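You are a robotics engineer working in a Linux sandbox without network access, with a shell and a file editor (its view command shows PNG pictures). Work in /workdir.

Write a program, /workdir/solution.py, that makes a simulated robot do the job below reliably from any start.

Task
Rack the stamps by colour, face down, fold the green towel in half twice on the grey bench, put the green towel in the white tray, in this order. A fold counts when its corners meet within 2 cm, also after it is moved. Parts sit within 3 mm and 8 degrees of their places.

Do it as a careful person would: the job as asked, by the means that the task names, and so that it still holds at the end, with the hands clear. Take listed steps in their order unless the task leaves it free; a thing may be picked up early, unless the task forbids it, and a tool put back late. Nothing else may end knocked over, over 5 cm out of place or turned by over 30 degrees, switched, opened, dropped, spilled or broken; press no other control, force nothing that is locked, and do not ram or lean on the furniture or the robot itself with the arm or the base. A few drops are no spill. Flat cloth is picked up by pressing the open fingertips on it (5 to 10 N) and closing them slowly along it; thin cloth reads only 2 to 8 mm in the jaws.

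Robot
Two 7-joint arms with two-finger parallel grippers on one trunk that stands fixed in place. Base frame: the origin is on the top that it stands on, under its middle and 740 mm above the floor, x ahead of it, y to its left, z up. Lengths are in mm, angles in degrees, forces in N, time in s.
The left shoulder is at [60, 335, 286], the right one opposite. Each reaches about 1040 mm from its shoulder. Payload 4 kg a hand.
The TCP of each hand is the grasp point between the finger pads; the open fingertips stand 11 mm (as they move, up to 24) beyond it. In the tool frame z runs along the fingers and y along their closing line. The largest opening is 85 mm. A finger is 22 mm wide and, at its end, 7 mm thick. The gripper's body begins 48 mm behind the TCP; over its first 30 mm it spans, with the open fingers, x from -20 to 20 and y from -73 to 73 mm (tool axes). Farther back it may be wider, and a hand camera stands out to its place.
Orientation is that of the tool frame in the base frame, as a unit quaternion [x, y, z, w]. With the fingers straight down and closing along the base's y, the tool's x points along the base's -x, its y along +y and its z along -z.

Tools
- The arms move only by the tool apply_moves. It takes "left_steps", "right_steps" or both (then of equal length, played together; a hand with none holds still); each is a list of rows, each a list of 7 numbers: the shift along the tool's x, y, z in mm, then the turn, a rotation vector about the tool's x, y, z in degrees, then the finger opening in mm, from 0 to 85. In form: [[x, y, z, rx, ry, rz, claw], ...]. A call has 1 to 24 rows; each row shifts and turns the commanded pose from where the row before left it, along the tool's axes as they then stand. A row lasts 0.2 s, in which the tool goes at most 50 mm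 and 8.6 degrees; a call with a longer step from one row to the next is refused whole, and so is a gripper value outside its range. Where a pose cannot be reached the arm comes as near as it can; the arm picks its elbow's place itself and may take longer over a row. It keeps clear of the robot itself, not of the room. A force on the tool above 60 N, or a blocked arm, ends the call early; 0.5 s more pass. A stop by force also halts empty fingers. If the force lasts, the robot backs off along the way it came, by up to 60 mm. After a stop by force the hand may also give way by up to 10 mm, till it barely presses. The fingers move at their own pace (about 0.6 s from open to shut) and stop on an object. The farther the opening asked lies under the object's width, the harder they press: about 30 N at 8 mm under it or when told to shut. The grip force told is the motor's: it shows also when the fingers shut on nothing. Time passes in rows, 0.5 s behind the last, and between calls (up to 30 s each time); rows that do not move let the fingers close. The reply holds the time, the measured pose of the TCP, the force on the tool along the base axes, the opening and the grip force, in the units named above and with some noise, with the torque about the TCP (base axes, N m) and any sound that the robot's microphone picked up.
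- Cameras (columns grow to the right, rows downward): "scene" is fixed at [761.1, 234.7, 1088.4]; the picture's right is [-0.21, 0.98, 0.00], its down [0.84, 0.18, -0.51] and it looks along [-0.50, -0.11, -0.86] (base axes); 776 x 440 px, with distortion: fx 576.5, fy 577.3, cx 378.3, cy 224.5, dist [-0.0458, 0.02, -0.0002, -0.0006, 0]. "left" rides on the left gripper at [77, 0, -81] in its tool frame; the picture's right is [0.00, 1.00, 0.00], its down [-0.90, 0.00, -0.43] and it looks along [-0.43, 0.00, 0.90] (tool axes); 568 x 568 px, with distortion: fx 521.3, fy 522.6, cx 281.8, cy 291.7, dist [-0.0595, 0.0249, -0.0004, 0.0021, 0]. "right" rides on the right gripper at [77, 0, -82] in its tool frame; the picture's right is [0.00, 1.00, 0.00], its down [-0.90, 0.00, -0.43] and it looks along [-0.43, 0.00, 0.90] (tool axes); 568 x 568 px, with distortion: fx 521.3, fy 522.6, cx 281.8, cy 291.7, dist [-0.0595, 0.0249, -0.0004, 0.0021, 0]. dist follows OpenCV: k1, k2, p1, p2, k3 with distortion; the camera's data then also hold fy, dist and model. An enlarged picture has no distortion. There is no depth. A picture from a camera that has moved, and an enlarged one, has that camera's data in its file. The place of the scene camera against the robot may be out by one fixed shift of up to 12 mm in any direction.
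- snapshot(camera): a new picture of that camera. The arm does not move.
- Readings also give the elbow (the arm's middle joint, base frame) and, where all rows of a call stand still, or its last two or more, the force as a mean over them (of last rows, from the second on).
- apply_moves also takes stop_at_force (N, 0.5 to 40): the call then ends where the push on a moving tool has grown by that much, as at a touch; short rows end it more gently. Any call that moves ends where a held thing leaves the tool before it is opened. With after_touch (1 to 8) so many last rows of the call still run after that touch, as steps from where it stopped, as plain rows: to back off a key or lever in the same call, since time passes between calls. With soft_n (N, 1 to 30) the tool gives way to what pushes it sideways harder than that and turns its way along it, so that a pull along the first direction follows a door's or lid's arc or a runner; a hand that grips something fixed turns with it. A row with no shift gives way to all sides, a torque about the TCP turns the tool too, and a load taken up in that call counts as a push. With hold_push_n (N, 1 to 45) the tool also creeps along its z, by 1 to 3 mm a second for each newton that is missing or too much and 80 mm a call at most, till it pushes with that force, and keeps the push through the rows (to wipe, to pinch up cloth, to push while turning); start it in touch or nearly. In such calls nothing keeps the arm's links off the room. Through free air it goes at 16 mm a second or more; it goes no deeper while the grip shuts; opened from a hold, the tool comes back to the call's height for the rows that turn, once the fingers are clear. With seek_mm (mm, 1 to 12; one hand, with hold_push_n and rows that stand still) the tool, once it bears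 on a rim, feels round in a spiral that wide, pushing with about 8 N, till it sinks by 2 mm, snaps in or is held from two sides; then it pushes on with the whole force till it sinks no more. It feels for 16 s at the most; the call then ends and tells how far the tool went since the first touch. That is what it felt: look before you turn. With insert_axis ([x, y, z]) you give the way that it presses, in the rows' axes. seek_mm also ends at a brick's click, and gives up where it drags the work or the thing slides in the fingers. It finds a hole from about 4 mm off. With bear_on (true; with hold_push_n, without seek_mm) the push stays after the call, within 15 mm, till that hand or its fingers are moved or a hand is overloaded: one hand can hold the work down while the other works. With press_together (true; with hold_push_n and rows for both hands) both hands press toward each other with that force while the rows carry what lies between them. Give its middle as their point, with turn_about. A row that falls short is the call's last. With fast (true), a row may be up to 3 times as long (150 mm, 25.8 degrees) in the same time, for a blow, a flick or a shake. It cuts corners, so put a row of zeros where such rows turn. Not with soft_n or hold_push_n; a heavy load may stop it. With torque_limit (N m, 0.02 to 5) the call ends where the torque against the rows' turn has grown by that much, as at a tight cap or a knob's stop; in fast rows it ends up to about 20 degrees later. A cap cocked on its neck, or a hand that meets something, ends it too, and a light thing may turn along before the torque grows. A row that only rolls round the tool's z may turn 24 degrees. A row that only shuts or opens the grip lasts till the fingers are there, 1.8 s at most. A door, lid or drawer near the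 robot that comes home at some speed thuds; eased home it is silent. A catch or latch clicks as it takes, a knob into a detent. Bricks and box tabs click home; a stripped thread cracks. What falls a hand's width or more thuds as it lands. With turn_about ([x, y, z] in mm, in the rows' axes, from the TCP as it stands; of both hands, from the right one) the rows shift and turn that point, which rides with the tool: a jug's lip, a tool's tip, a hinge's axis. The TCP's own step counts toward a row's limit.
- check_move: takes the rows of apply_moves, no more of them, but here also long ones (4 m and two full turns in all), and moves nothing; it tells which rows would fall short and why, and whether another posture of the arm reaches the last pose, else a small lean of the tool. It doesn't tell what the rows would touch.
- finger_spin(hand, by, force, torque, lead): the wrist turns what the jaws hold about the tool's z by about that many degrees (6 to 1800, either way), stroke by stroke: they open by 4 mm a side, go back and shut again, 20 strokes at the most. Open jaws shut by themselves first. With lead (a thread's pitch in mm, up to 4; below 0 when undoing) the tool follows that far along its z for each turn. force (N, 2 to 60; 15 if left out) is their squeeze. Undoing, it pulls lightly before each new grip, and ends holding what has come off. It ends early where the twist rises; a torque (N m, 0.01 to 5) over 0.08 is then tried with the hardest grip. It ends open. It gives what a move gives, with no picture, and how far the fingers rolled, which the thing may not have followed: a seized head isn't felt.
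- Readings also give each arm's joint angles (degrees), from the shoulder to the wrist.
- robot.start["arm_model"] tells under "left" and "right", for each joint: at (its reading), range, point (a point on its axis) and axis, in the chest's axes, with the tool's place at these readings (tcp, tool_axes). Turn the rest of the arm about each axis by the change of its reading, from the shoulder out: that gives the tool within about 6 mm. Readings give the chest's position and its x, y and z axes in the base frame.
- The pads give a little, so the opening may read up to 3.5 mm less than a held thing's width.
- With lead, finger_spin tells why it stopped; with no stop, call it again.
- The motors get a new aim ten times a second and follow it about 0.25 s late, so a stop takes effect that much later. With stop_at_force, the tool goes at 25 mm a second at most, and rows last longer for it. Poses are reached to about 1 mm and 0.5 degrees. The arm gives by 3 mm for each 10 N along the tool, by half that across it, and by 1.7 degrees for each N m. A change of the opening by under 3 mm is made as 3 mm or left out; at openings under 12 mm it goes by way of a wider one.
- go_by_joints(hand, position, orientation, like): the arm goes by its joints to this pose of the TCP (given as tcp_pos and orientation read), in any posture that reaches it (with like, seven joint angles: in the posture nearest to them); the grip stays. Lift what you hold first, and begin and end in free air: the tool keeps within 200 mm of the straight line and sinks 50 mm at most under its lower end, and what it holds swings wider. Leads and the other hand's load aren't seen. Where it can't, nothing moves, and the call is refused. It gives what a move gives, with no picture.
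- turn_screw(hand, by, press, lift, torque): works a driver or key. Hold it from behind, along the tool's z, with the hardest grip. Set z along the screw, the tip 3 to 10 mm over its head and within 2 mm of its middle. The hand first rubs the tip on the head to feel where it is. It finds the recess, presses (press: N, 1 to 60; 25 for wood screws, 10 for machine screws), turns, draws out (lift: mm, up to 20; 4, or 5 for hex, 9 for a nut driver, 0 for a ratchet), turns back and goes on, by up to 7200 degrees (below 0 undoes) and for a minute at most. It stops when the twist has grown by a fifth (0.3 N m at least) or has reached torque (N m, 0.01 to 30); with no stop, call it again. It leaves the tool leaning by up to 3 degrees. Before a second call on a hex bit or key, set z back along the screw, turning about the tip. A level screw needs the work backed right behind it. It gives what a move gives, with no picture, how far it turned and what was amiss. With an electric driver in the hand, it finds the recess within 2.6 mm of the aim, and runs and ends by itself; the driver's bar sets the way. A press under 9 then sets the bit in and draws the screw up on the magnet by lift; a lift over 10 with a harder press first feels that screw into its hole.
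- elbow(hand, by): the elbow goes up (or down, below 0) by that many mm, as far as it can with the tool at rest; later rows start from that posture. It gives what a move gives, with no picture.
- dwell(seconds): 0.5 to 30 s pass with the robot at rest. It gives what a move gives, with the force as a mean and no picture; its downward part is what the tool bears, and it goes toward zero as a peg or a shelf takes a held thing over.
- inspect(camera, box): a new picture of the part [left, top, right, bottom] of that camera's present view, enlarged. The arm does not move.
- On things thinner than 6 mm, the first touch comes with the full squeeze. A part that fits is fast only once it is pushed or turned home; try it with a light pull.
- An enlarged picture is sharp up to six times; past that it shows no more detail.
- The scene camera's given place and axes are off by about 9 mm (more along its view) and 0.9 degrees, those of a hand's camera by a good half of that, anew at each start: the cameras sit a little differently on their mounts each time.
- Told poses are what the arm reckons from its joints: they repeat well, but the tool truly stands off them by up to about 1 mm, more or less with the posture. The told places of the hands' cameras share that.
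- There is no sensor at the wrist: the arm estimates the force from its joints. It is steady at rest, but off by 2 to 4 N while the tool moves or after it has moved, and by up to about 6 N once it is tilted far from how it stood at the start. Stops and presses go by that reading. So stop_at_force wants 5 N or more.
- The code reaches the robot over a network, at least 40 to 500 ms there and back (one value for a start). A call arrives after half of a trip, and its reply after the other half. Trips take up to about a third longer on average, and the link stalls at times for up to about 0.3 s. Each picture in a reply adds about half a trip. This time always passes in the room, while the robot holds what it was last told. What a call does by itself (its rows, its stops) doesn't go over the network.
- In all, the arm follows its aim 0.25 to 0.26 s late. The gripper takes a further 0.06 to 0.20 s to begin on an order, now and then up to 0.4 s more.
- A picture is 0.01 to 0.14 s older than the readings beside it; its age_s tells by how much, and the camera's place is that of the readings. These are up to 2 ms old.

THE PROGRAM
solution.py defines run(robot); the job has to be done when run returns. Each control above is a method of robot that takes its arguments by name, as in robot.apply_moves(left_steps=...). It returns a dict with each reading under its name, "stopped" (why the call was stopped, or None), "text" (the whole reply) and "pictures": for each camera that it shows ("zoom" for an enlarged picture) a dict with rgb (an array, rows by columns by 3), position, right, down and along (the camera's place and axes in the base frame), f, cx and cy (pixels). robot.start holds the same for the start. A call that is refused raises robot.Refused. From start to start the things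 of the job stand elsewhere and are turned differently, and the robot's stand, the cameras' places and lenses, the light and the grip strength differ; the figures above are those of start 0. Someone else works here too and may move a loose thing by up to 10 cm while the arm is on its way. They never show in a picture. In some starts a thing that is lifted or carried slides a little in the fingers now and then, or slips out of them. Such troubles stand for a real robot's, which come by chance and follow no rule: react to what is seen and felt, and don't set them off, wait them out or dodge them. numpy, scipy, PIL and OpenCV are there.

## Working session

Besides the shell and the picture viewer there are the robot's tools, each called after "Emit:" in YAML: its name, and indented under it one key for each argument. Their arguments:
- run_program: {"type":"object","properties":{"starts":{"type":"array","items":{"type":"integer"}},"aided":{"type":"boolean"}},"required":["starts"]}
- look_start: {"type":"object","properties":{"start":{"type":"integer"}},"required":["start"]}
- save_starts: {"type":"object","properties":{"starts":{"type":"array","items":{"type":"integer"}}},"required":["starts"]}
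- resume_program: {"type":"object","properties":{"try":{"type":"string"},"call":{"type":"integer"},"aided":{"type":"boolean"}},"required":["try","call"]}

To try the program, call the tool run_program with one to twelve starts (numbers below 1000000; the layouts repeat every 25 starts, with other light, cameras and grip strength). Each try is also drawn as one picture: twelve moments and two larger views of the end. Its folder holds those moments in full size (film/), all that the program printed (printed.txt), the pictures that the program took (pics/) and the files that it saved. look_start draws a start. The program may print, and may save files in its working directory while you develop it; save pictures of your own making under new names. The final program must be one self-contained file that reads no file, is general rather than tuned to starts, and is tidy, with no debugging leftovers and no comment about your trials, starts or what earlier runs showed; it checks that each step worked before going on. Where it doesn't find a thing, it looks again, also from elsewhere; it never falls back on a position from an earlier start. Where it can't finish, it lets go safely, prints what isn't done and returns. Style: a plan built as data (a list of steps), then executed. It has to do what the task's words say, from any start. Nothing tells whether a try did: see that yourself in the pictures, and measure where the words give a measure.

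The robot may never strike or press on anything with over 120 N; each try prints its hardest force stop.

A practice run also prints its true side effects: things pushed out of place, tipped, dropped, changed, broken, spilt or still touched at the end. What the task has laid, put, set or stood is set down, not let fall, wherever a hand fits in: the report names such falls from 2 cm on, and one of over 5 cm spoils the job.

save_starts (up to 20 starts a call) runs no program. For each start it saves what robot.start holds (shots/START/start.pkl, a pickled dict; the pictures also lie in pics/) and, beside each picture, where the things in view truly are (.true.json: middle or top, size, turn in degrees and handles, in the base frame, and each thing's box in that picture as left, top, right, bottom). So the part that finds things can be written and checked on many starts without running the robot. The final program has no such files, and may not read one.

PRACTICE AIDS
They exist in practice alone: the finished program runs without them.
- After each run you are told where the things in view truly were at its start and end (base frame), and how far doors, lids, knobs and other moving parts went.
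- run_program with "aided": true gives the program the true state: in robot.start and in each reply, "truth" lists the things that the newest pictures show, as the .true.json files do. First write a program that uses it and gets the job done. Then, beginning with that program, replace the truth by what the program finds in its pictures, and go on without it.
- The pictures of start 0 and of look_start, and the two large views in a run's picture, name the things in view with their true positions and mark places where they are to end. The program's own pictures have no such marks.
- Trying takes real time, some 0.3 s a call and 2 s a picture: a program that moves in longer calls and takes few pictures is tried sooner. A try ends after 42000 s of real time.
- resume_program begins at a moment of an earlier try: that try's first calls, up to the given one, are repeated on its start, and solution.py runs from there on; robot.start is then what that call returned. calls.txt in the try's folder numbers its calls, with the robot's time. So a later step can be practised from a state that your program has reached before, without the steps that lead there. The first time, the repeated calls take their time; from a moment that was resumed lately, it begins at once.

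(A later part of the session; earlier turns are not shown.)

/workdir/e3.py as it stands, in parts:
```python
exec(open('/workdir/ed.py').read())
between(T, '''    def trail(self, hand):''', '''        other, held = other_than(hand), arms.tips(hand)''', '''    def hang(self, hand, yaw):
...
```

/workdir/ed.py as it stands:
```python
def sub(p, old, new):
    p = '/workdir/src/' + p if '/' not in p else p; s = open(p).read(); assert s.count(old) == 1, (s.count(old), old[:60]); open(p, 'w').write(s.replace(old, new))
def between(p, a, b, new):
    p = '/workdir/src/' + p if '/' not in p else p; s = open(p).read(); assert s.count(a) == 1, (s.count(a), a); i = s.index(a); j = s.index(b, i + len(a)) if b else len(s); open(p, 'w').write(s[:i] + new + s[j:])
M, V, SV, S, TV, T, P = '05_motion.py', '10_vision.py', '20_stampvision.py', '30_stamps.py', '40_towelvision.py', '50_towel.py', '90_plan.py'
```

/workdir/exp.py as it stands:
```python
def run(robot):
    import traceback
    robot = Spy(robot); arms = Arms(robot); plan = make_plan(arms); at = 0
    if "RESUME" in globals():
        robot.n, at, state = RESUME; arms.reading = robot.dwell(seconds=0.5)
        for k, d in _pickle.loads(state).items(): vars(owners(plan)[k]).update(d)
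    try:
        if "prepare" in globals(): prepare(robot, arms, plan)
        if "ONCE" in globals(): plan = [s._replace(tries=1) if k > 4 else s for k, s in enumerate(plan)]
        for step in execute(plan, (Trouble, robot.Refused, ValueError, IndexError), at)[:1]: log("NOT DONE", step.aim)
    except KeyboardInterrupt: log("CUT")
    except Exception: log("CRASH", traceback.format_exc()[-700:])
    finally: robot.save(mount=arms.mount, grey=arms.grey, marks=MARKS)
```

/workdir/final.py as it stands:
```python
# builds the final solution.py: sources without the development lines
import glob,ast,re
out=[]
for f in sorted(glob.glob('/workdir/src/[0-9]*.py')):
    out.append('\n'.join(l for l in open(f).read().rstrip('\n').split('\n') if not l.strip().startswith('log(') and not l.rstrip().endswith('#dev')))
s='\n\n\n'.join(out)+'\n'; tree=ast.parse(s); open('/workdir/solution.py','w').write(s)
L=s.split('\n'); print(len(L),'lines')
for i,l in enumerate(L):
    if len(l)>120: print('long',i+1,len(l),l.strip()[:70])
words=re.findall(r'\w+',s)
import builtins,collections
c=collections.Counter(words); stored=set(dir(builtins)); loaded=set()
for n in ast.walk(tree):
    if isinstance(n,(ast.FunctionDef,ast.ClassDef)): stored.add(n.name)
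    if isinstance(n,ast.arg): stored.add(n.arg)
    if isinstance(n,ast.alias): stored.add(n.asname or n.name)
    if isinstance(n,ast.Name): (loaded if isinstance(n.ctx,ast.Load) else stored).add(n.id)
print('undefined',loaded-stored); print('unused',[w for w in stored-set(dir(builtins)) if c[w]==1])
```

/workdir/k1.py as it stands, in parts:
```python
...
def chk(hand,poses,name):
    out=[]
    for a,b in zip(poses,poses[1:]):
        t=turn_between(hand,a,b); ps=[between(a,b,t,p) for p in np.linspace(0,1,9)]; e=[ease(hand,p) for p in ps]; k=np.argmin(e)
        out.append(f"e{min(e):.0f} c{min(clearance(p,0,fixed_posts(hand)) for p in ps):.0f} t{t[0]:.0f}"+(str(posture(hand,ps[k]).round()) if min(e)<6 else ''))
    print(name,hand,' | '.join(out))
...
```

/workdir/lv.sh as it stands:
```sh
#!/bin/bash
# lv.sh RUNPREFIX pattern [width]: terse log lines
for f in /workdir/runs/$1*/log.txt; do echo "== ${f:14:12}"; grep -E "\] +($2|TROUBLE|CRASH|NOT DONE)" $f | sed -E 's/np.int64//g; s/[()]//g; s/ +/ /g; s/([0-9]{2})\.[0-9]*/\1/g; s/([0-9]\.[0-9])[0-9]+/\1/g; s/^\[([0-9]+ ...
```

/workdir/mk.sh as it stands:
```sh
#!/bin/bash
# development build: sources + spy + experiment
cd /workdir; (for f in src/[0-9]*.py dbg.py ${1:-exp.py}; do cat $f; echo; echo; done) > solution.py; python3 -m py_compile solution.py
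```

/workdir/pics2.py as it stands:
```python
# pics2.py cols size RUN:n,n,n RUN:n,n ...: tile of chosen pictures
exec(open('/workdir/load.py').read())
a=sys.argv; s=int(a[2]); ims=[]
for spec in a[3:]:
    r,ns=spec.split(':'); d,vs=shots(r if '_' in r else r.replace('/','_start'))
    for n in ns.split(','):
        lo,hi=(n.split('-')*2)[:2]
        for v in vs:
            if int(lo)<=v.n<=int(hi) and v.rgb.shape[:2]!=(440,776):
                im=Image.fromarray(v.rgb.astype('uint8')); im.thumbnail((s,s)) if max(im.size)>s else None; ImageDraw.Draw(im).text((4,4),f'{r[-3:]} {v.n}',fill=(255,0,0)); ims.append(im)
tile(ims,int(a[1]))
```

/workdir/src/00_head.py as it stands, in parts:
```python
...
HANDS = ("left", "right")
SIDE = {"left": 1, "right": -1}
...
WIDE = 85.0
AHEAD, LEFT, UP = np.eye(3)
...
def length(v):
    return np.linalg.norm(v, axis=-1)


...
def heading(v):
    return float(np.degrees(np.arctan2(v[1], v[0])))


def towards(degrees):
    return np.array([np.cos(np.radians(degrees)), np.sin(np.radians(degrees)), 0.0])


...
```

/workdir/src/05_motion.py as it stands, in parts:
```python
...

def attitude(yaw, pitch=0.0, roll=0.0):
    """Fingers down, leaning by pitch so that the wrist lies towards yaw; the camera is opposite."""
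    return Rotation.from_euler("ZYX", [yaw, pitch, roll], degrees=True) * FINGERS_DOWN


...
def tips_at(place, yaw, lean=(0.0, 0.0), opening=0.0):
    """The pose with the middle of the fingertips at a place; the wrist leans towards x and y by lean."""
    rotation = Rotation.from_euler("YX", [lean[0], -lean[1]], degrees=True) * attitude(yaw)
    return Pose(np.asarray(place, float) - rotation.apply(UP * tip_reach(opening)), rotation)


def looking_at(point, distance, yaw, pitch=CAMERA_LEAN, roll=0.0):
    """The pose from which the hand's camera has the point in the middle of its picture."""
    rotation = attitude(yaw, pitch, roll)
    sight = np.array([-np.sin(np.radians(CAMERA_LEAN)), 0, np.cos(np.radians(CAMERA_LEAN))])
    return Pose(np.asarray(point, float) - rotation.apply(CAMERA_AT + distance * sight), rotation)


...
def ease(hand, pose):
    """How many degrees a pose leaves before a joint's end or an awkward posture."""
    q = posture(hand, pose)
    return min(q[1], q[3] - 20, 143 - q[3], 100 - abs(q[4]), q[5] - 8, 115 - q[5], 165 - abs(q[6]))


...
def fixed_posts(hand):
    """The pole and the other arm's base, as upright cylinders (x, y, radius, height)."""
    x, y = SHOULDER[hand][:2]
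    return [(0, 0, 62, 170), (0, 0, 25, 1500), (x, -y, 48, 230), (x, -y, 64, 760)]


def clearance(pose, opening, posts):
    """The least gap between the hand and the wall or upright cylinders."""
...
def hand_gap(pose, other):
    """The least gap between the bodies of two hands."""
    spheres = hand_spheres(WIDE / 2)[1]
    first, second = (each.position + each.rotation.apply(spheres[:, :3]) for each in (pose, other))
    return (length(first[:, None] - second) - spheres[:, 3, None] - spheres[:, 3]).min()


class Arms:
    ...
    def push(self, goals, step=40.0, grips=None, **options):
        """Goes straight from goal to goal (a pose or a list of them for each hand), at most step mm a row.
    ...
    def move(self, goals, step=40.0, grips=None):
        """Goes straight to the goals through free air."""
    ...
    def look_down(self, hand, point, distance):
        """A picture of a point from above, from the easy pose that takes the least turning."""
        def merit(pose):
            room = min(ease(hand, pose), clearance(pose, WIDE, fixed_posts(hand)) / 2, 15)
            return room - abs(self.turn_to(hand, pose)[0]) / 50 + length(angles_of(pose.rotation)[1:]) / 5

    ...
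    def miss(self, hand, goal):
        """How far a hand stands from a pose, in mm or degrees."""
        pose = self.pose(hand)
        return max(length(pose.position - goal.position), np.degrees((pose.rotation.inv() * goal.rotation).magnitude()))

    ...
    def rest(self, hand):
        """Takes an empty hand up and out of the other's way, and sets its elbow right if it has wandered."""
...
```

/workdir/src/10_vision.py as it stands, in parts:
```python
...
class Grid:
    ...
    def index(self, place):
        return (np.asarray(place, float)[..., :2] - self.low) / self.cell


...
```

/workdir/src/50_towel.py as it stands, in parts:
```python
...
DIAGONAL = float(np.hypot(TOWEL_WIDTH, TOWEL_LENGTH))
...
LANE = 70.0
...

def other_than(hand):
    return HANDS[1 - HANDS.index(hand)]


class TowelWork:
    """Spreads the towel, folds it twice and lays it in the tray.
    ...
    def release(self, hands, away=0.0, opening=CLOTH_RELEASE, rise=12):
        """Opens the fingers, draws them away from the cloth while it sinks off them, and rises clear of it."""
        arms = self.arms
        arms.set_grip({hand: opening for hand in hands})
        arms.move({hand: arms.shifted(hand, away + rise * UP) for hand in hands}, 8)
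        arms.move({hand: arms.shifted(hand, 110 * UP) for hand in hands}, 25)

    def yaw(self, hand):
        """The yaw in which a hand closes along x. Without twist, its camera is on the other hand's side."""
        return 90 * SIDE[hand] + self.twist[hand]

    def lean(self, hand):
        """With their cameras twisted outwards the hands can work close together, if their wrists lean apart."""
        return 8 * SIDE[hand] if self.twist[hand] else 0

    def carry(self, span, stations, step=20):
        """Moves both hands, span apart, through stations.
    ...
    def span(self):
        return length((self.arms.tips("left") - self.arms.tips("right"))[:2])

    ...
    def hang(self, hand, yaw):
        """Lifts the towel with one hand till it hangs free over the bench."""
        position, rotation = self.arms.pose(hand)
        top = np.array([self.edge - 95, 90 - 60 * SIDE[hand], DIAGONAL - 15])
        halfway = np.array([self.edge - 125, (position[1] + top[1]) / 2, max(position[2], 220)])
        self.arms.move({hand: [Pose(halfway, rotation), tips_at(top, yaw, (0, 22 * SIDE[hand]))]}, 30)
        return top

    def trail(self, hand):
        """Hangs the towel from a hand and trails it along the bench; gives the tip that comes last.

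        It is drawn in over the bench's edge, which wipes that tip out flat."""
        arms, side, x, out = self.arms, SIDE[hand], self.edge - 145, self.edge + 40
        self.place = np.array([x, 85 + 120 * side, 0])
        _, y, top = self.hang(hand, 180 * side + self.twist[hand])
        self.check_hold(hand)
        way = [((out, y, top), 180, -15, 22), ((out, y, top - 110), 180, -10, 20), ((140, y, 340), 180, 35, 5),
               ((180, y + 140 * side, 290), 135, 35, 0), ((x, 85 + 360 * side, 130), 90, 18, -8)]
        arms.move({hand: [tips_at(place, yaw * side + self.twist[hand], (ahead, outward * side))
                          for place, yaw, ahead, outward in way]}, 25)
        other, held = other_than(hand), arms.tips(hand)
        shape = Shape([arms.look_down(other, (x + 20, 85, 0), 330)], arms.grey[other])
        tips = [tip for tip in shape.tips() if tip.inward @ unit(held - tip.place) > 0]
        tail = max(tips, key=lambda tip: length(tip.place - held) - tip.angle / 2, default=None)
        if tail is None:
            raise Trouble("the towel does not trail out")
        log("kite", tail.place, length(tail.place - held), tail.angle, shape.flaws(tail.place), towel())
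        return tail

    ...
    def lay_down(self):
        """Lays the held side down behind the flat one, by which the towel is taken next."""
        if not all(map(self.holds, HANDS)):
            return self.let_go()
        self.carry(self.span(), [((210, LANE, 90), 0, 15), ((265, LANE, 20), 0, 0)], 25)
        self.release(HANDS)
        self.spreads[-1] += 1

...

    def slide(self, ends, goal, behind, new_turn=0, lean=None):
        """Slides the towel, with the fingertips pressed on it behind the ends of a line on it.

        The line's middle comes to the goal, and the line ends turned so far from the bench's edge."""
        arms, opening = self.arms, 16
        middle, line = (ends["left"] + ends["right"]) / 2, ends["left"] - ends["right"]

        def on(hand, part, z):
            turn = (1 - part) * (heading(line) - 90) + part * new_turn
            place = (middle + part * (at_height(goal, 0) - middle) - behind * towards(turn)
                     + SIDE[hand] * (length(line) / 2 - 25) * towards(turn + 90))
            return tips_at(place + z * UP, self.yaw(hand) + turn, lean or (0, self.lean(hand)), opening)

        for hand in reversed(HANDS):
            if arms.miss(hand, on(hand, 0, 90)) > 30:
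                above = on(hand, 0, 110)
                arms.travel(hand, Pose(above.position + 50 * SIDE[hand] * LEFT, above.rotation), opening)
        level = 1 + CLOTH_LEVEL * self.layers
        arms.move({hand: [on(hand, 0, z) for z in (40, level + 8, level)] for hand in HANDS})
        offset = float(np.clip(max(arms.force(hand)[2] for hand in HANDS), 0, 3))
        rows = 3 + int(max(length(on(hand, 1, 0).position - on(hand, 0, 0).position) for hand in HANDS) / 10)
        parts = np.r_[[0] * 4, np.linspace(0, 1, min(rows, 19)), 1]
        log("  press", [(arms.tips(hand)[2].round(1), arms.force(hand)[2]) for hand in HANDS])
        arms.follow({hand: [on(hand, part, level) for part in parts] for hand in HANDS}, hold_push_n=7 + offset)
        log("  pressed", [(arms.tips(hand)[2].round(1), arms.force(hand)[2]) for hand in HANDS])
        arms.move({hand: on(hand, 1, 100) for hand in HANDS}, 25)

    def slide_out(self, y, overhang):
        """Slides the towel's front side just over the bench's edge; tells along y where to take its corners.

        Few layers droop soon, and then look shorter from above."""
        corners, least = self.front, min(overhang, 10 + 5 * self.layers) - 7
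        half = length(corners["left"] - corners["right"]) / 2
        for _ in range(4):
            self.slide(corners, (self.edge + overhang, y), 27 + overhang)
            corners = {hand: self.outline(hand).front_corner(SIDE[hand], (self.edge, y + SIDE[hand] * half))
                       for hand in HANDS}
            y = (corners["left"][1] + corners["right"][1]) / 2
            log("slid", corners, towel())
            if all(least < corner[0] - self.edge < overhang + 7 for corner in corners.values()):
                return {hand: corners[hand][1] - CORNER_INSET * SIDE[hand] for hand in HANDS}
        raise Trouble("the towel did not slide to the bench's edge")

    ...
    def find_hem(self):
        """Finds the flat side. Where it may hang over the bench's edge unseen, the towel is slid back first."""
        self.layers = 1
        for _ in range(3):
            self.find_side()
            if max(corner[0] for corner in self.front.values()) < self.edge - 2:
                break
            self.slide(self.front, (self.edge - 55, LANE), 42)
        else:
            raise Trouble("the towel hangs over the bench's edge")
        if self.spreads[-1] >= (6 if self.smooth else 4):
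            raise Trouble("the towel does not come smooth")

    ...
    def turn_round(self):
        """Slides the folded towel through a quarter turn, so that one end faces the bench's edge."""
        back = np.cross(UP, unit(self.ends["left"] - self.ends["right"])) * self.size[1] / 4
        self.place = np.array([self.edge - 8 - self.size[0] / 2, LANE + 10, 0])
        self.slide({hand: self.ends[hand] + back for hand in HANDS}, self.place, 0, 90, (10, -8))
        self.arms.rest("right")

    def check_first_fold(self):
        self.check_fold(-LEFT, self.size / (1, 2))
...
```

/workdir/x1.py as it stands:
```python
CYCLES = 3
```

```bash
cd /workdir && ./lv.sh 063 'STEP 5|kite|pinch|triangle|keep|hem|ends|fold|sharp|laid|\[stop|\[ease|\[joints|elbow|re-swing' 190
```

```text
== 063_start187
25 elbow left [82,32,9.6]
41 elbow left [-0.7,21,-27]
66 [stop] stopped in row 16 left hand: the force on the tool changed by as much as was asked; the commanded pose now l
86 [stop] stopped in row 16 left hand: the force on the tool changed by as much as was asked; the commanded pose now l
113 [stop] stopped in row 16 left hand: the force on the tool changed by as much as was asked; the commanded pose now l
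133 [stop] stopped in row 16 left hand: the force on the tool changed by as much as was asked; the commanded pose now l
155 [stop] stopped in row 16 left hand: the force on the tool changed by as much as was asked; the commanded pose now l
182 [stop] stopped in row 16 left hand: the force on the tool changed by as much as was asked; the commanded pose now l
202 [stop] stopped in row 16 left hand: the force on the tool changed by as much as was asked; the commanded pose now l
224 [stop] stopped in row 8 left hand: the force on the tool changed by as much as was asked; the commanded pose now li
233 [stop] stopped in row 16 left hand: the force on the tool changed by as much as was asked; the commanded pose now l
259 [stop] stopped in row 16 left hand: the force on the tool changed by as much as was asked; the commanded pose now l
268 elbow left [11,23,-29]
287 STEP 5 take the towel by a corner
290 elbow right [35,29,31]
299 pinch right [157 43 0.] 98 103 280 0 T[[298,252,1],[200,219,1],[59,237,1],[157,43,1]]
303 [stop] stopped in row 3 right hand: the held thing left the tool; the commanded pose is now the measured one
309 pinch right [141 41 0.] 87 84 278 0 T[[298,252,1],[200,219,1],[59,237,1],[140,40,1]]
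326 kite [218 83 0.] 389 138 46 T[[183,0,1],[230,70,1],[229,-34,31],[300,-294,117]]
329 pinch left [215 83 0.] -84 140 95 0 T[[183,0,1],[230,70,1],[229,-34,31],[300,-294,117]]
351 triangle right [437 -4. 0.] 252 T[[384,152,1],[199,273,1],[439,-4,1],[209,-151,15]]
355 pinch left [438 -4. 0.] 170 92 349 0 T[[384,152,1],[199,273,1],[439,-3,1],[208,-149,17]]
370 hem [0.6,[399,-79],[394,213],17,[91,120]] T[[402,-82,1],[400,204,14],[165,208,180],[156,-54,161]]
370 [ease] left 7 8 [265 184 44] [35 27 0. 142 -0. 11 35]
372 [ease] left 0 2 [265 184 50] [35 25 0. 142 -2. 13 37]
381 hem [0.6,[401,-80],[400,213],15,[93,119]] T[[402,-82,1],[400,204,14],[275,216,11],[271,-62,15]]
407 TROUBLE lay half of the towel down the towel's side was not smooth when it was taken
407 [ease] left 10 11 [265 205 44] [31 26 0. 144 0. 10 -121]
409 [ease] left 0 2 [263 207 50] [31 25 0. 144 -1. 12 -119]
410 [ease] left 0 5 [263 206 78] [31 19 0. 142 -1. 20 -120]
412 elbow left [85,3.8,59]
416 hem [0.2,[354,-75],[350,220],6,[93,99]] T[[235,-77,4],[209,211,9],[352,221,1],[354,-73,10]]
416 sharp 90
416 sharp 97
428 [ease] right 8 11 [477 -62 24] [22 82 0. 31 -19 114 68]
438 sharp 105
440 sharp 88
440 ends {[359,211],[358,-81]} 293 T[[359,-81,1],[356,207,12],[276,221,111],[275,-73,116]]
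446 laid T[[364,-81,1],[359,209,10],[360,216,14],[368,-79,6]]
452 [stop] stopped in row 3 left hand: the held thing left the tool; the commanded pose is now the measured one
452 TROUBLE turn the folded towel stopped in row 3 left hand: the held thing left the tool; the commanded pose is now the measured one
456 elbow right [32,43,-16]
464 fold T[[447,173,1],[155,193,8],[148,190,10],[444,178,6]]
464 fold is 3.9 [-0.2 -6.7] 101
465 elbow right [107,16,35]
467 elbow left [-11,25,28]
481 sharp 103
483 sharp 101
483 ends {[169,182],[169,-7.8]} 190 T[[266,180,119],[175,187,8],[171,184,9],[265,184,116]]
483 [ease] left 7 10 [209 169 58] [46 23 0. 143 -3. 17 -134]
485 [ease] left 5 6 [155 168 35] [55 28 0. 148 -17 10 -128]
486 TROUBLE fold the towel in half again the left hand did not get to [155 168 35]
486 [ease] left 0 4 [174 167 61] [51 23 0. 144 -8. 19 -134]
488 elbow left [17,11,-37]
498 fold T[[175,186,12],[175,187,6],[170,184,7],[172,189,9]]
498 fold is -148 [3.4 4.1] 51
498 TROUBLE check the first fold the towel's corners do not meet
499 elbow right [108,23,34]
501 STEP 5 take the towel by a corner
506 elbow right [107,24,30]
509 pinch right [315 -12 0.] 131 105 319 0 T[[175,186,12],[175,187,6],[170,184,7],[172,189,9]]
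524 elbow left [-35,24,-5.6]
527 TROUBLE take the opposite corner the towel does not trail out
527 keep right None ['right']
528 elbow left [-4.2,16,-25]
529 STEP 5 take the towel by a corner
544 TROUBLE take the opposite corner the towel does not trail out
555 STEP 5 take the towel by a corner
== 063_start193
25 elbow left [81,32,8.9]
41 elbow left [0.4,21,-26]
45 elbow left [19,17,-16]
70 [stop] stopped in row 16 left hand: the force on the tool changed by as much as was asked; the commanded pose now l
92 [stop] stopped in row 7 left hand: the force on the tool changed by as much as was asked; the commanded pose now li
101 [stop] stopped in row 16 left hand: the force on the tool changed by as much as was asked; the commanded pose now l
128 [stop] stopped in row 16 left hand: the force on the tool changed by as much as was asked; the commanded pose now l
155 [stop] stopped in row 16 left hand: the force on the tool changed by as much as was asked; the commanded pose now l
177 [stop] stopped in row 16 left hand: the force on the tool changed by as much as was asked; the commanded pose now l
197 [stop] stopped in row 16 left hand: the force on the tool changed by as much as was asked; the commanded pose now l
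217 [stop] stopped in row 16 left hand: the force on the tool changed by as much as was asked; the commanded pose now l
241 [stop] stopped in row 8 left hand: the force on the tool changed by as much as was asked; the commanded pose now li
248 [stop] stopped in row 8 left hand: the force on the tool changed by as much as was asked; the commanded pose now li
262 [stop] stopped in row 16 left hand: the force on the tool changed by as much as was asked; the commanded pose now l
289 [stop] stopped in row 16 left hand: the force on the tool changed by as much as was asked; the commanded pose now l
316 STEP 5 take the towel by a corner
319 elbow right [34,29,31]
329 pinch right [166 1. 0.] 116 103 296 0 T[[250,249,1],[161,201,1],[11,178,1],[166,1,1]]
339 pinch right [170 -14 0.] 109 86 296 0 T[[250,249,1],[161,201,1],[11,179,1],[170,-15,1]]
356 kite [310 113 0.] 411 108 18 T[[153,-29,1],[312,114,1],[231,-140,1],[310,-298,146]]
359 pinch left [311 113 0.] -85 111 94 0 T[[153,-29,1],[312,114,1],[231,-140,1],[310,-298,146]]
382 triangle left [423 147 0.] 249 T[[424,146,3],[211,300,1],[408,-10,4],[218,-158,37]]
386 pinch right [424 148 0.] -168 90 13 0 T[[424,148,3],[209,295,1],[407,-6,4],[219,-158,30]]
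398 hem [0.4,[396,-78],[395,221],3,[91,94]] T[[169,-73,190],[167,209,157],[399,225,2],[399,-69,1]]
398 [ease] left 7 8 [265 186 44] [35 27 0. 142 -0. 11 35]
400 [ease] left 0 2 [265 186 49] [35 26 0. 142 -1. 13 36]
406 hem [0.1,[399,-68],[397,225],3,[94,93]] T[[293,-71,26],[253,199,3],[399,225,2],[399,-69,1]]
406 sharp 91
406 sharp 90
415 [ease] right 8 11 [478 -62 24] [22 82 0. 30 -19 114 67]
425 sharp 89
427 sharp 77
427 ends {[354,217],[356,-79]} 296 T[[353,-76,7],[354,217,2],[276,217,109],[274,-78,108]]
433 laid T[[353,-77,4],[354,217,2],[356,218,4],[355,-78,6]]
439 [stop] stopped in row 3 left hand: the held thing left the tool; the commanded pose is now the measured one
439 TROUBLE turn the folded towel stopped in row 3 left hand: the held thing left the tool; the commanded pose is now the measured one
450 fold T[[443,167,3],[149,187,3],[148,189,5],[443,170,5]]
450 fold is 5.3 [0.5 -0.8] 103
465 sharp 97
467 sharp 94
467 ends {[170,176],[165,-18]} 194 T[[266,174,112],[170,176,3],[170,177,4],[265,176,115]]
467 [ease] left 7 10 [210 161 58] [47 23 0. 142 -3. 18 -133]
469 [ease] left 5 6 [157 161 35] [55 29 0. 147 -17 11 -126]
470 [ease] left 0 5 [165 159 57] [54 24 0. 144 -9. 19 -134]
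477 fold T[[158,175,14],[150,177,2],[150,178,4],[146,174,5]]
477 fold is 1.9 [4.4 1.3] 106
479 elbow left [-48,26,-24]
479 [ease] left 23 24 [240 218 133] [21 3. 0. 144 -15 30 -103]
480 [ease] left 59 60 [240 168 32] [33 29 0. 149 70 -7. 162]
483 TROUBLE put the towel in the tray the left hand did not get to [240 168 32]
483 [ease] left 0 3 [241 178 96] [31 14 0. 145 -22 19 127]
483 [joints] left [-21,61,-92,144,74,61,14]
485 elbow left [-32,24,-79]
485 [joints] left [-32,24,-79,139,34,34,62]
495 fold T[[158,175,14],[150,177,2],[150,178,4],[146,174,5]]
495 fold is 2.0 [4.4 0.9 ] 105
496 elbow right [98,26,14]
498 elbow left [-47,26,-23]
498 [ease] left 23 24 [240 218 133] [21 4. 0. 144 -15 30 -104]
499 [ease] left 59 60 [240 168 32] [33 29 0. 149 70 -7. 161]
502 TROUBLE put the towel in the tray the left hand did not get to [240 168 32]
502 [ease] left 0 3 [242 171 91] [33 15 0. 145 -23 18 125]
502 [joints] left [-18,54,-83,144,75,51,15]
504 elbow left [-14,12,-52]
514 fold T[[158,175,14],[150,177,2],[150,178,4],[146,174,5]]
514 fold is 2.0 [4.6 1.3] 106
515 elbow right [101,26,19]
516 [ease] left 23 24 [241 217 133] [21 4. 0. 144 -15 30 -104]
517 [ease] left 59 60 [241 167 32] [33 29 0. 149 70 -7. 161]
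520 TROUBLE put the towel in the tray the left hand did not get to [241 167 32]
520 [ease] left 0 3 [243 171 90] [32 15 0. 145 -23 18 126]
520 [joints] left [-18,54,-83,144,76,51,15]
522 elbow left [-11,11,-49]
532 fold T[[158,175,14],[150,177,2],[150,178,4],[146,174,5]]
532 fold is 1.7 [4.9 1.3] 105
533 elbow right [110,27,32]
534 [ease] left 23 24 [240 218 133] [21 4. 0. 144 -15 30 -103]
535 [ease] left 59 60 [240 168 32] [33 29 0. 149 70 -7. 161]
538 TROUBLE put the towel in the tray the left hand did not get to [240 168 32]
538 [ease] left 0 3 [243 176 96] [31 14 0. 145 -21 19 125]
538 [joints] left [-20,57,-89,144,74,56,14]
540 elbow left [-24,16,-65]
550 fold T[[158,175,14],[150,177,2],[150,178,4],[146,174,5]]
550 fold is 1.6 [4.1 0.6] 106
551 elbow right [96,26,12]
552 [ease] left 23 24 [241 218 133] [21 4. 0. 144 -15 30 -103]
553 [ease] left 59 60 [241 168 32] [33 29 0. 149 70 -7. 161]
556 TROUBLE put the towel in the tray the left hand did not get to [241 168 32]
556 [ease] left 0 3 [243 172 90] [32 15 0. 145 -24 18 127]
556 [joints] left [-19,54,-83,144,76,51,15]
558 elbow left [-13,11,-50]
564 NOT DONE put the towel in the tray
== 063_start208
28 elbow left [103,25,19]
44 elbow left [10,19,-29]
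64 [stop] stopped in row 16 left hand: the force on the tool changed by as much as was asked; the commanded pose now l
91 [stop] stopped in row 16 left hand: the force on the tool changed by as much as was asked; the commanded pose now l
118 [stop] stopped in row 16 left hand: the force on the tool changed by as much as was asked; the commanded pose now l
142 [stop] stopped in row 16 left hand: the force on the tool changed by as much as was asked; the commanded pose now l
162 [stop] stopped in row 16 left hand: the force on the tool changed by as much as was asked; the commanded pose now l
188 [stop] stopped in row 16 left hand: the force on the tool changed by as much as was asked; the commanded pose now l
215 [stop] stopped in row 8 left hand: the force on the tool changed by as much as was asked; the commanded pose now li
222 [stop] stopped in row 8 left hand: the force on the tool changed by as much as was asked; the commanded pose now li
233 [stop] stopped in row 16 left hand: the force on the tool changed by as much as was asked; the commanded pose now l
259 [stop] stopped in row 16 left hand: the force on the tool changed by as much as was asked; the commanded pose now l
279 [stop] stopped in row 16 left hand: the force on the tool changed by as much as was asked; the commanded pose now l
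288 elbow left [11,23,-30]
307 STEP 5 take the towel by a corner
310 elbow right [34,29,30]
320 pinch right [242 214 0.] -155 95 18 0 T[[229,218,1],[136,204,1],[-22,244,1],[31,55,1]]
337 kite [323 53 0.] 354 95 16 T[[303,-291,133],[316,-188,35],[272,-11,2],[167,-60,1]]
338 elbow left [-3.6,17,-24]
341 pinch left [326 58 0.] -120 98 58 0 T[[304,-291,133],[317,-187,35],[273,-11,2],[167,-60,1]]
348 [stop] stopped in row 16 left hand: the force on the tool changed by as much as was asked; the commanded pose now l
363 triangle right [362 -74 0.] 147 T[[227,-146,20],[362,-76,1],[236,275,18],[292,145,1]]
363 TROUBLE take the towel by a short side the towel's short side does not lie free
370 STEP 5 take the towel by a corner
375 elbow right [102,19,40]
379 elbow right [110,22,41]
385 pinch right [368 -72 0.] 151 108 331 0 T[[275,-137,8],[366,-72,1],[236,276,18],[292,145,1]]
389 [stop] stopped in row 3 right hand: the held thing left the tool; the commanded pose is now the measured one
395 pinch right [374 -77 0.] 147 85 331 0 T[[275,-139,4],[373,-77,1],[255,275,18],[294,142,1]]
412 kite [308 97 0.] 392 134 43 T[[243,-80,3],[304,-295,132],[147,-20,3],[315,92,12]]
415 pinch left [315 97 0.] -107 128 83 0 T[[243,-80,3],[304,-295,132],[147,-20,3],[315,92,12]]
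438 triangle left [419 147 0.] 247 T[[429,14,1],[226,-154,7],[419,147,3],[216,292,29]]
442 pinch right [421 149 0.] -173 91 9.9 0 T[[428,15,1],[227,-153,6],[419,148,3],[213,294,24]]
454 hem [0.3,[392,-47],[398,248],10,[102,95]] T[[392,231,1],[394,-62,11],[160,-63,172],[172,198,186]]
454 [ease] left 7 8 [265 187 44] [35 27 0. 142 -0. 11 35]
456 [ease] left 0 2 [265 187 50] [35 25 0. 142 -1. 13 35]
462 hem [0.3,[396,-66],[393,230],5,[90,97]] T[[392,231,1],[394,-62,10],[263,-63,12],[277,209,16]]
462 sharp 87
462 sharp 93
471 [ease] right 8 11 [478 -65 24] [22 82 0. 31 -18 114 68]
481 sharp 113
483 sharp 97
483 ends {[338,218],[345,-73]} 291 T[[275,219,111],[274,-72,110],[344,-71,1],[332,213,14]]
483 TROUBLE lay half of the towel down a corner of the towel is rolled up
483 [ease] left 6 7 [265 204 44] [32 26 0. 144 0. 10 58]
485 [ease] left 0 2 [265 204 51] [32 25 0. 143 0. 12 58]
486 [ease] left 0 5 [265 204 78] [32 19 0. 142 0. 20 58]
491 hem [0.5,[346,-72],[331,222],15,[99,118]] T[[277,222,3],[279,-73,10],[344,-71,2],[332,213,14]]
498 [ease] left 4 5 [301 201 26] [20 31 0. 142 -62 9. -49]
515 TROUBLE lay half of the towel down the towel's side was not smooth when it was taken
515 [ease] left 10 11 [265 205 44] [31 26 0. 144 0. 10 -121]
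517 [ease] left 0 2 [264 207 50] [31 25 0. 144 -0. 12 -121]
518 [ease] left 0 5 [264 206 78] [31 19 0. 142 -0. 20 -120]
521 elbow right [87,17,44]
524 hem [0.1,[358,-65],[346,226],1,[93,99]] T[[348,228,1],[358,-67,5],[298,-82,1],[310,202,12]]
524 sharp 90
524 sharp 97
533 [ease] right 8 11 [478 -63 24] [22 82 0. 30 -19 114 67]
543 sharp 129
545 sharp 90
545 ends {[317,223],[342,-65]} 290 T[[275,217,114],[275,-76,112],[341,-64,1],[314,218,11]]
545 TROUBLE lay half of the towel down a corner of the towel is rolled up
545 [ease] left 6 7 [265 203 44] [32 26 0. 144 0. 10 58]
547 [ease] left 0 2 [266 203 50] [32 25 0. 143 0. 12 58]
548 [ease] left 0 5 [265 203 78] [32 19 0. 142 -0. 19 59]
553 hem [0.6,[343,-63],[311,228],13,[95,122]] T[[295,219,3],[294,-74,10],[341,-64,1],[313,219,11]]
553 sharp 91
553 sharp 122
553 TROUBLE find the towel's flat side the towel does not come smooth
556 STEP 5 take the towel by a corner
561 elbow right [100,21,18]
568 pinch right [145 -77 0.] 41 102 268 -10 T[[295,219,3],[294,-74,10],[341,-64,1],[313,219,11]]
571 [stop] stopped in row 9 right hand: the held thing left the tool; the commanded pose is now the measured one
584 kite [241 11 0.] 321 122 30 T[[217,-13,1],[326,-222,9],[218,-243,6],[237,-5,1]]
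587 pinch left [242 11 0.] -81 129 99 0 T[[217,-13,1],[326,-222,9],[218,-243,6],[237,-5,1]]
591 [stop] stopped in row 3 left hand: the held thing left the tool; the commanded pose is now the measured one
597 pinch left [235 -1. 0.] -40 135 98 0 T[[239,-11,1],[326,-223,8],[217,-243,5],[253,-2,1]]
613 kite [270 93 0.] 377 100 14 T[[105,240,1],[271,94,5],[219,285,2],[314,468,152]]
616 pinch right [273 91 0.] 105 94 286 0 T[[105,240,1],[271,94,5],[219,285,2],[314,468,152]]
639 triangle right [432 28 0.] 266 T[[432,27,2],[236,-166,26],[397,157,1],[186,298,8]]
643 pinch left [432 27 0.] 176 90 357 0 T[[432,26,2],[234,-167,21],[397,157,1],[186,298,8]]
649 elbow off wall [294,-317,636]
657 hem [0.8,[402,-52],[370,235],18,[93,128]] T[[171,212,191],[172,-75,183],[394,-74,1],[378,218,19]]
657 [ease] left 7 8 [265 190 44] [34 27 0. 142 0. 11 36]
659 [ease] left 0 2 [264 191 48] [34 26 0. 142 -1. 12 37]
668 hem [0.2,[394,-73],[380,222],7,[95,102]] T[[280,204,13],[258,-77,14],[394,-74,1],[378,218,19]]
668 sharp 92
668 sharp 100
670 elbow left [-11,25,28]
678 [ease] right 8 11 [478 -64 24] [22 82 0. 31 -18 114 68]
688 sharp 96
690 sharp 88
690 ends {[353,215],[355,-79]} 294 T[[354,213,2],[354,-78,1],[274,-79,107],[275,216,109]]
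696 laid T[[354,213,1],[355,-78,1],[353,-80,2],[353,217,8]]
702 [stop] stopped in row 3 left hand: the held thing left the tool; the commanded pose is now the measured one
702 TROUBLE turn the folded towel stopped in row 3 left hand: the held thing left the tool; the commanded pose is now the measured one
706 elbow right [32,43,-15]
714 fold T[[152,190,1],[443,172,1],[444,170,2],[148,186,9]]
714 fold is 4.0 [-1. -7.8] 101
716 elbow left [-12,25,27]
730 sharp 100
732 sharp 102
732 ends {[173,185],[170,-9.0]} 194 T[[174,184,1],[268,180,116],[267,179,117],[171,180,8]]
732 [ease] left 7 10 [213 171 58] [45 23 0. 143 -2. 17 -132]
734 [ease] left 5 6 [159 171 35] [53 28 0. 148 -17 10 -126]
735 TROUBLE fold the towel in half again the left hand did not get to [159 171 35]
735 [ease] left 0 4 [175 169 61] [50 23 0. 144 -7. 20 -133]
737 elbow left [16,11,-38]
747 fold T[[175,185,1],[168,183,13],[168,184,8],[171,181,6]]
747 fold is -144 [7.3 2.6 ] 52
747 TROUBLE check the first fold the towel's corners do not meet
749 STEP 5 take the towel by a corner
```

```bash
cd /workdir && sed -i 's/|TROUBLE|CRASH|NOT DONE)" $f |/|TROUBLE|CRASH|NOT DONE)" $f | grep -v "force on the tool changed" |/' lv.sh && python3 pics2.py 4 380 063/187:326,329,370,381,438 063/208:412,415,454,462,481,543 063/193:356 && grep -h "\] fold T" runs/056*/log.txt | cut -c1-100 | head -8
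```

```text
[417 636.7s 1149] fold T[[152,146,1],[444,144,1],[447,136,4],[150,135,3]]
[447 694.3s 1279] fold T[[163,154,1],[174,149,17],[157,145,4],[162,144,2]]
[498 799.0s 1529] fold T[[190,611,5],[199,606,21],[186,604,8],[187,602,6]]
[627 1100.6s 2328] fold T[[440,137,9],[151,147,20],[148,154,7],[441,134,1]]
[657 1159.2s 2475] fold T[[167,149,12],[171,146,9],[170,147,6],[174,142,22]]
[709 1267.7s 2741] fold T[[185,607,14],[188,606,12],[191,608,9],[195,602,23]]
[793 1357.3s 3206] fold T[[152,140,1],[443,134,9],[441,139,11],[157,142,9]]
[822 1414.5s 3386] fold T[[171,143,1],[171,141,6],[169,145,3],[175,145,2]]
```

View /workdir/view/a.png

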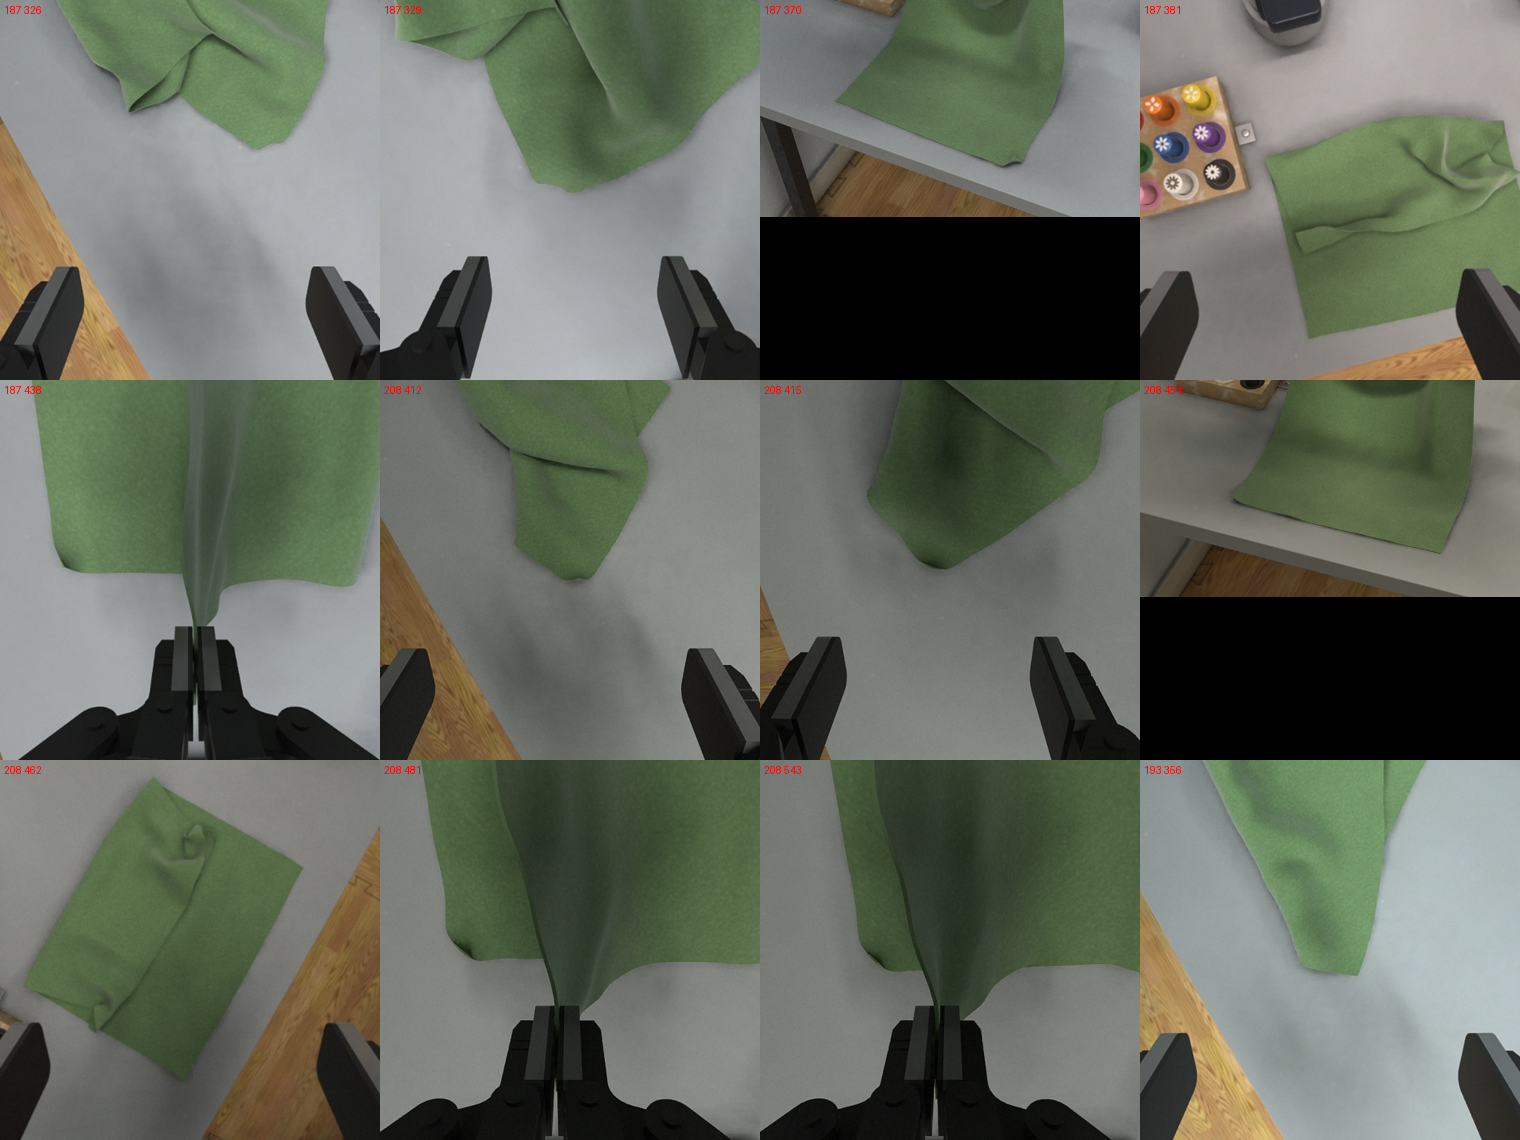

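```bash
cd /workdir && cat > e4.py <<'EOF'
exec(open('/workdir/ed.py').read())
between(T, '''    def slide(self, ends''', '''        for hand in reversed(HANDS):
            if arms.miss(hand, on(hand, 0, 90))''', '''    def slide(self, ends, way, behind, lean=None):
        """Slides the towel, with the fingertips pressed on it behind the ends of a line on it.

        The way lists where the line's middle comes to, and how far the line is turned from the bench's edge there."""
        arms, opening, line = self.arms, 16, ends["left"] - ends["right"]
        way = np.array([(*(ends["right"] + line / 2)[:2], heading(line) - 90), *way])

        def on(hand, part, z):
            x, y, turn = (np.interp(part, np.linspace(0, 1, len(way)), column) for column in way.T)
            place = (x, y, z) - behind * towards(turn) + SIDE[hand] * (length(line) / 2 - 25) * towards(turn + 90)
            return tips_at(place, self.yaw(hand) + turn, lean or (0, self.lean(hand)), opening)

''')
sub(T, '''        arms.move({hand: on(hand, 1, 100) for hand in HANDS}, 25)
''', '''        lifted = {hand: on(hand, 1, 100) for hand in HANDS}
        if arms.push(lifted, 25):
            arms.move(lifted, 25)
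''')
sub(T, "self.slide(corners, (self.edge + overhang, y), 27 + overhang)", "self.slide(corners, [(self.edge + overhang, y, 0)], 27 + overhang)")
sub(T, "self.slide(self.front, (self.edge - 55, LANE), 42)", "self.slide(self.front, [(self.edge - 55, LANE, 0)], 42)")
between(T, '''        self.place = np.array([self.edge - 8 - self.size[0] / 2, LANE + 10, 0])''', '''        self.arms.rest("right")

    def check_first_fold''', '''        x = self.edge - 8 - self.size[0] / 2
        self.place = np.array([x, LANE - 40, 0])
        self.slide({hand: self.ends[hand] + back for hand in HANDS}, [(x - 10, LANE, 45), (x, LANE - 40, 90)], 0, (10, -8))
''')
sub(T, '''        self.carry(self.span(), [((210, LANE, 90), 0, 15), ((265, LANE, 20), 0, 0)], 25)
        self.release(HANDS)
''', '''        self.carry(self.span(), [((x, LANE, z), 0, lean) for x, z, lean in ((185, 130, 25), (235, 50, 30), (265, 18, 45))])
        self.release(HANDS, 35 * AHEAD, 20, 0)
''')
sub(T, "top = np.array([self.edge - 95, 90 - 60 * SIDE[hand], DIAGONAL - 15])", "top = np.array([self.edge - 80, 90 - 60 * SIDE[hand], DIAGONAL + 5])")
sub(T, "((out, y, top - 110), 180, -10, 20)", "((out, y, top - 130), 180, -10, 20)")
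sub(T, "arms.look_down(other, (x + 20, 85, 0), 330)", "arms.look_down(other, (x + 20, 85 + 50 * side, 0), 400)")
sub(M, '''            room = min(ease(hand, pose), clearance(pose, WIDE, fixed_posts(hand)) / 2, 15)
''', '''            gap = min(clearance(pose, WIDE, fixed_posts(hand)), hand_gap(pose, self.pose(other_than(hand))))
            room = min(ease(hand, pose), gap / 2, 15)
''')
sub(T, '''def other_than(hand):
    return HANDS[1 - HANDS.index(hand)]


''', '')
sub(M, '''def attitude(yaw''', '''def other_than(hand):
    return HANDS[1 - HANDS.index(hand)]


def attitude(yaw''')
EOF
python3 e4.py && python3 final.py && cat > k2.py <<'EOF'
__name__='x'
exec(open('/workdir/k1.py').read())
for hand in HANDS:
    side=SIDE[hand]; x,y,top=edge-145,90-60*side,DIAGONAL+5
    pose=lambda place,yaw,a,o:tips_at(place,yaw*side,(a,o*side))
    chk(hand,[pose((edge-80,y,top),180,0,22),pose((edge+40,y,top),180,-15,22),pose((edge+40,y,top-130),180,-10,20),pose((140,y,340),180,35,5)],'trail')
    for tw in (0,20*side,-180):
        P=lambda x,z,l:tips_at((x,70+side*135,z),90*side+tw,(l,0))
        chk(hand,[P(170,245,35),P(185,130,25),P(235,50,30),P(265,18,45),P(300,18,45),P(300,128,45)],'down')
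        chk(hand,[P(275,95,0),P(185,130,25)],'back')
    chk(hand,[tips_at(np.array([x,y,z])+side*122*towards(90+t),90*side+t,(10,-8)) for x,y,t,z in ((258,70,0,100),(258,70,0,0),(285,70,45,0),(295,30,90,0),(295,30,90,100))],'turn')
    o=HANDS[1-HANDS.index(hand)]; held=pose((x,85+360*side,130),90,18,-8)
    ps=[looking_at((x+20,85+50*side,0),400,yaw,pitch) for yaw in range(0,360,15) for pitch in (25.5,12)]
    print([int(min(ease(o,p),clearance(p,WIDE,fixed_posts(o))/2,hand_gap(p,held)/2,15)) for p in ps])
EOF
python3 k2.py
```

```text
1732 lines
long 1407 123 self.carry(self.span(), [((x, LANE, z), 0, lean) for x, z, lean in ((1
long 1576 123 self.slide({hand: self.ends[hand] + back for hand in HANDS}, [(x - 10,
undefined {'trouble', 'further'}
unused []
trail left e8 c276 t0 | e12 c343 t0 | e11 c111 t0
down left e10 c185 t0 | e14 c185 t0 | e21 c228 t0 | e39 c265 t0 | e29 c294 t0
back left e6 c185 t0[ 30.  12.   0. 137.   0.  31.  60.]
down left e10 c190 t0 | e14 c190 t0 | e21 c228 t0 | e39 c266 t0 | e29 c295 t0
back left e6 c190 t0[ 30.  12.   0. 137.  -0.  31.  40.]
down left e10 c197 t0 | e14 c197 t0 | e21 c233 t0 | e39 c265 t0 | e29 c294 t0
back left e6 c197 t0[  30.   12.    0.  137.    0.   31. -120.]
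turn left e12 c189 t0 | e8 c136 t45 | e8 c56 t45 | e25 c56 t0
[5, 15, -6, 15, -20, 13, -22, 0, -22, -14, -22, -1, -20, 13, -7, 15, 4, 15, 15, 15, 14, 15, 15, 15, 15, 15, 15, 15, 14, 15, 11, 15, 10, 15, 11, 15, 14, 15, 15, 15, 15, 15, 15, 15, 15, 15, 15, 15]
trail right e13 c253 t0 | e13 c316 t0 | e18 c111 t0
down right e19 c121 t0 | e24 c121 t0 | e34 c168 t0 | e37 c206 t0 | e25 c240 t0
back right e21 c121 t0
down right e19 c120 t0 | e24 c120 t0 | e34 c167 t0 | e37 c207 t0 | e25 c241 t0
back right e21 c120 t0
down right e19 c121 t0 | e24 c121 t0 | e34 c168 t0 | e37 c206 t0 | e25 c240 t0
back right e21 c121 t0
turn right e15 c159 t0 | e15 c159 t45 | e10 c246 t45 | e10 c265 t0
[15, 15, 15, 15, 15, 14, 15, 13, 12, 12, 6, 11, 1, 10, -3, 10, -6, 9, -7, 9, -5, 9, -1, 10, 3, 11, 9, 11, 14, 12, 15, 13, 15, 14, 15, 15, 14, 15, 4, 9, -6, -4, -12, -12, -1, 1, 8, 14]
```

```bash
cd /workdir && cat > e5.py <<'EOF'
exec(open('/workdir/ed.py').read())
sub(T, '''        self.carry(self.span(), [((x, LANE, z), 0, lean) for x, z, lean in ((185, 130, 25), (235, 50, 30), (265, 18, 45))])
''', '''        self.carry(self.span(), [((185, LANE, 130), 0, 25), ((235, LANE, 50), 0, 30), ((265, LANE, 18), 0, 45)])
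''')
between(T, '''        x = self.edge - 8 - self.size[0] / 2
''', '''        self.arms.rest("right")

    def check_first_fold''', '''        x, y, _ = self.place = np.array([self.edge - 8 - self.size[0] / 2, LANE - 40, 0])
        self.slide({hand: self.ends[hand] + back for hand in HANDS}, [(x - 10, LANE, 45), (x, y, 90)], 0, (10, -8))
''')
EOF
python3 e5.py && python3 final.py && echo "CYCLES = 5" > x1.py && ./mk.sh "x1.py exp.py"
```

```text
1731 lines
undefined {'further', 'trouble'}
unused []
```

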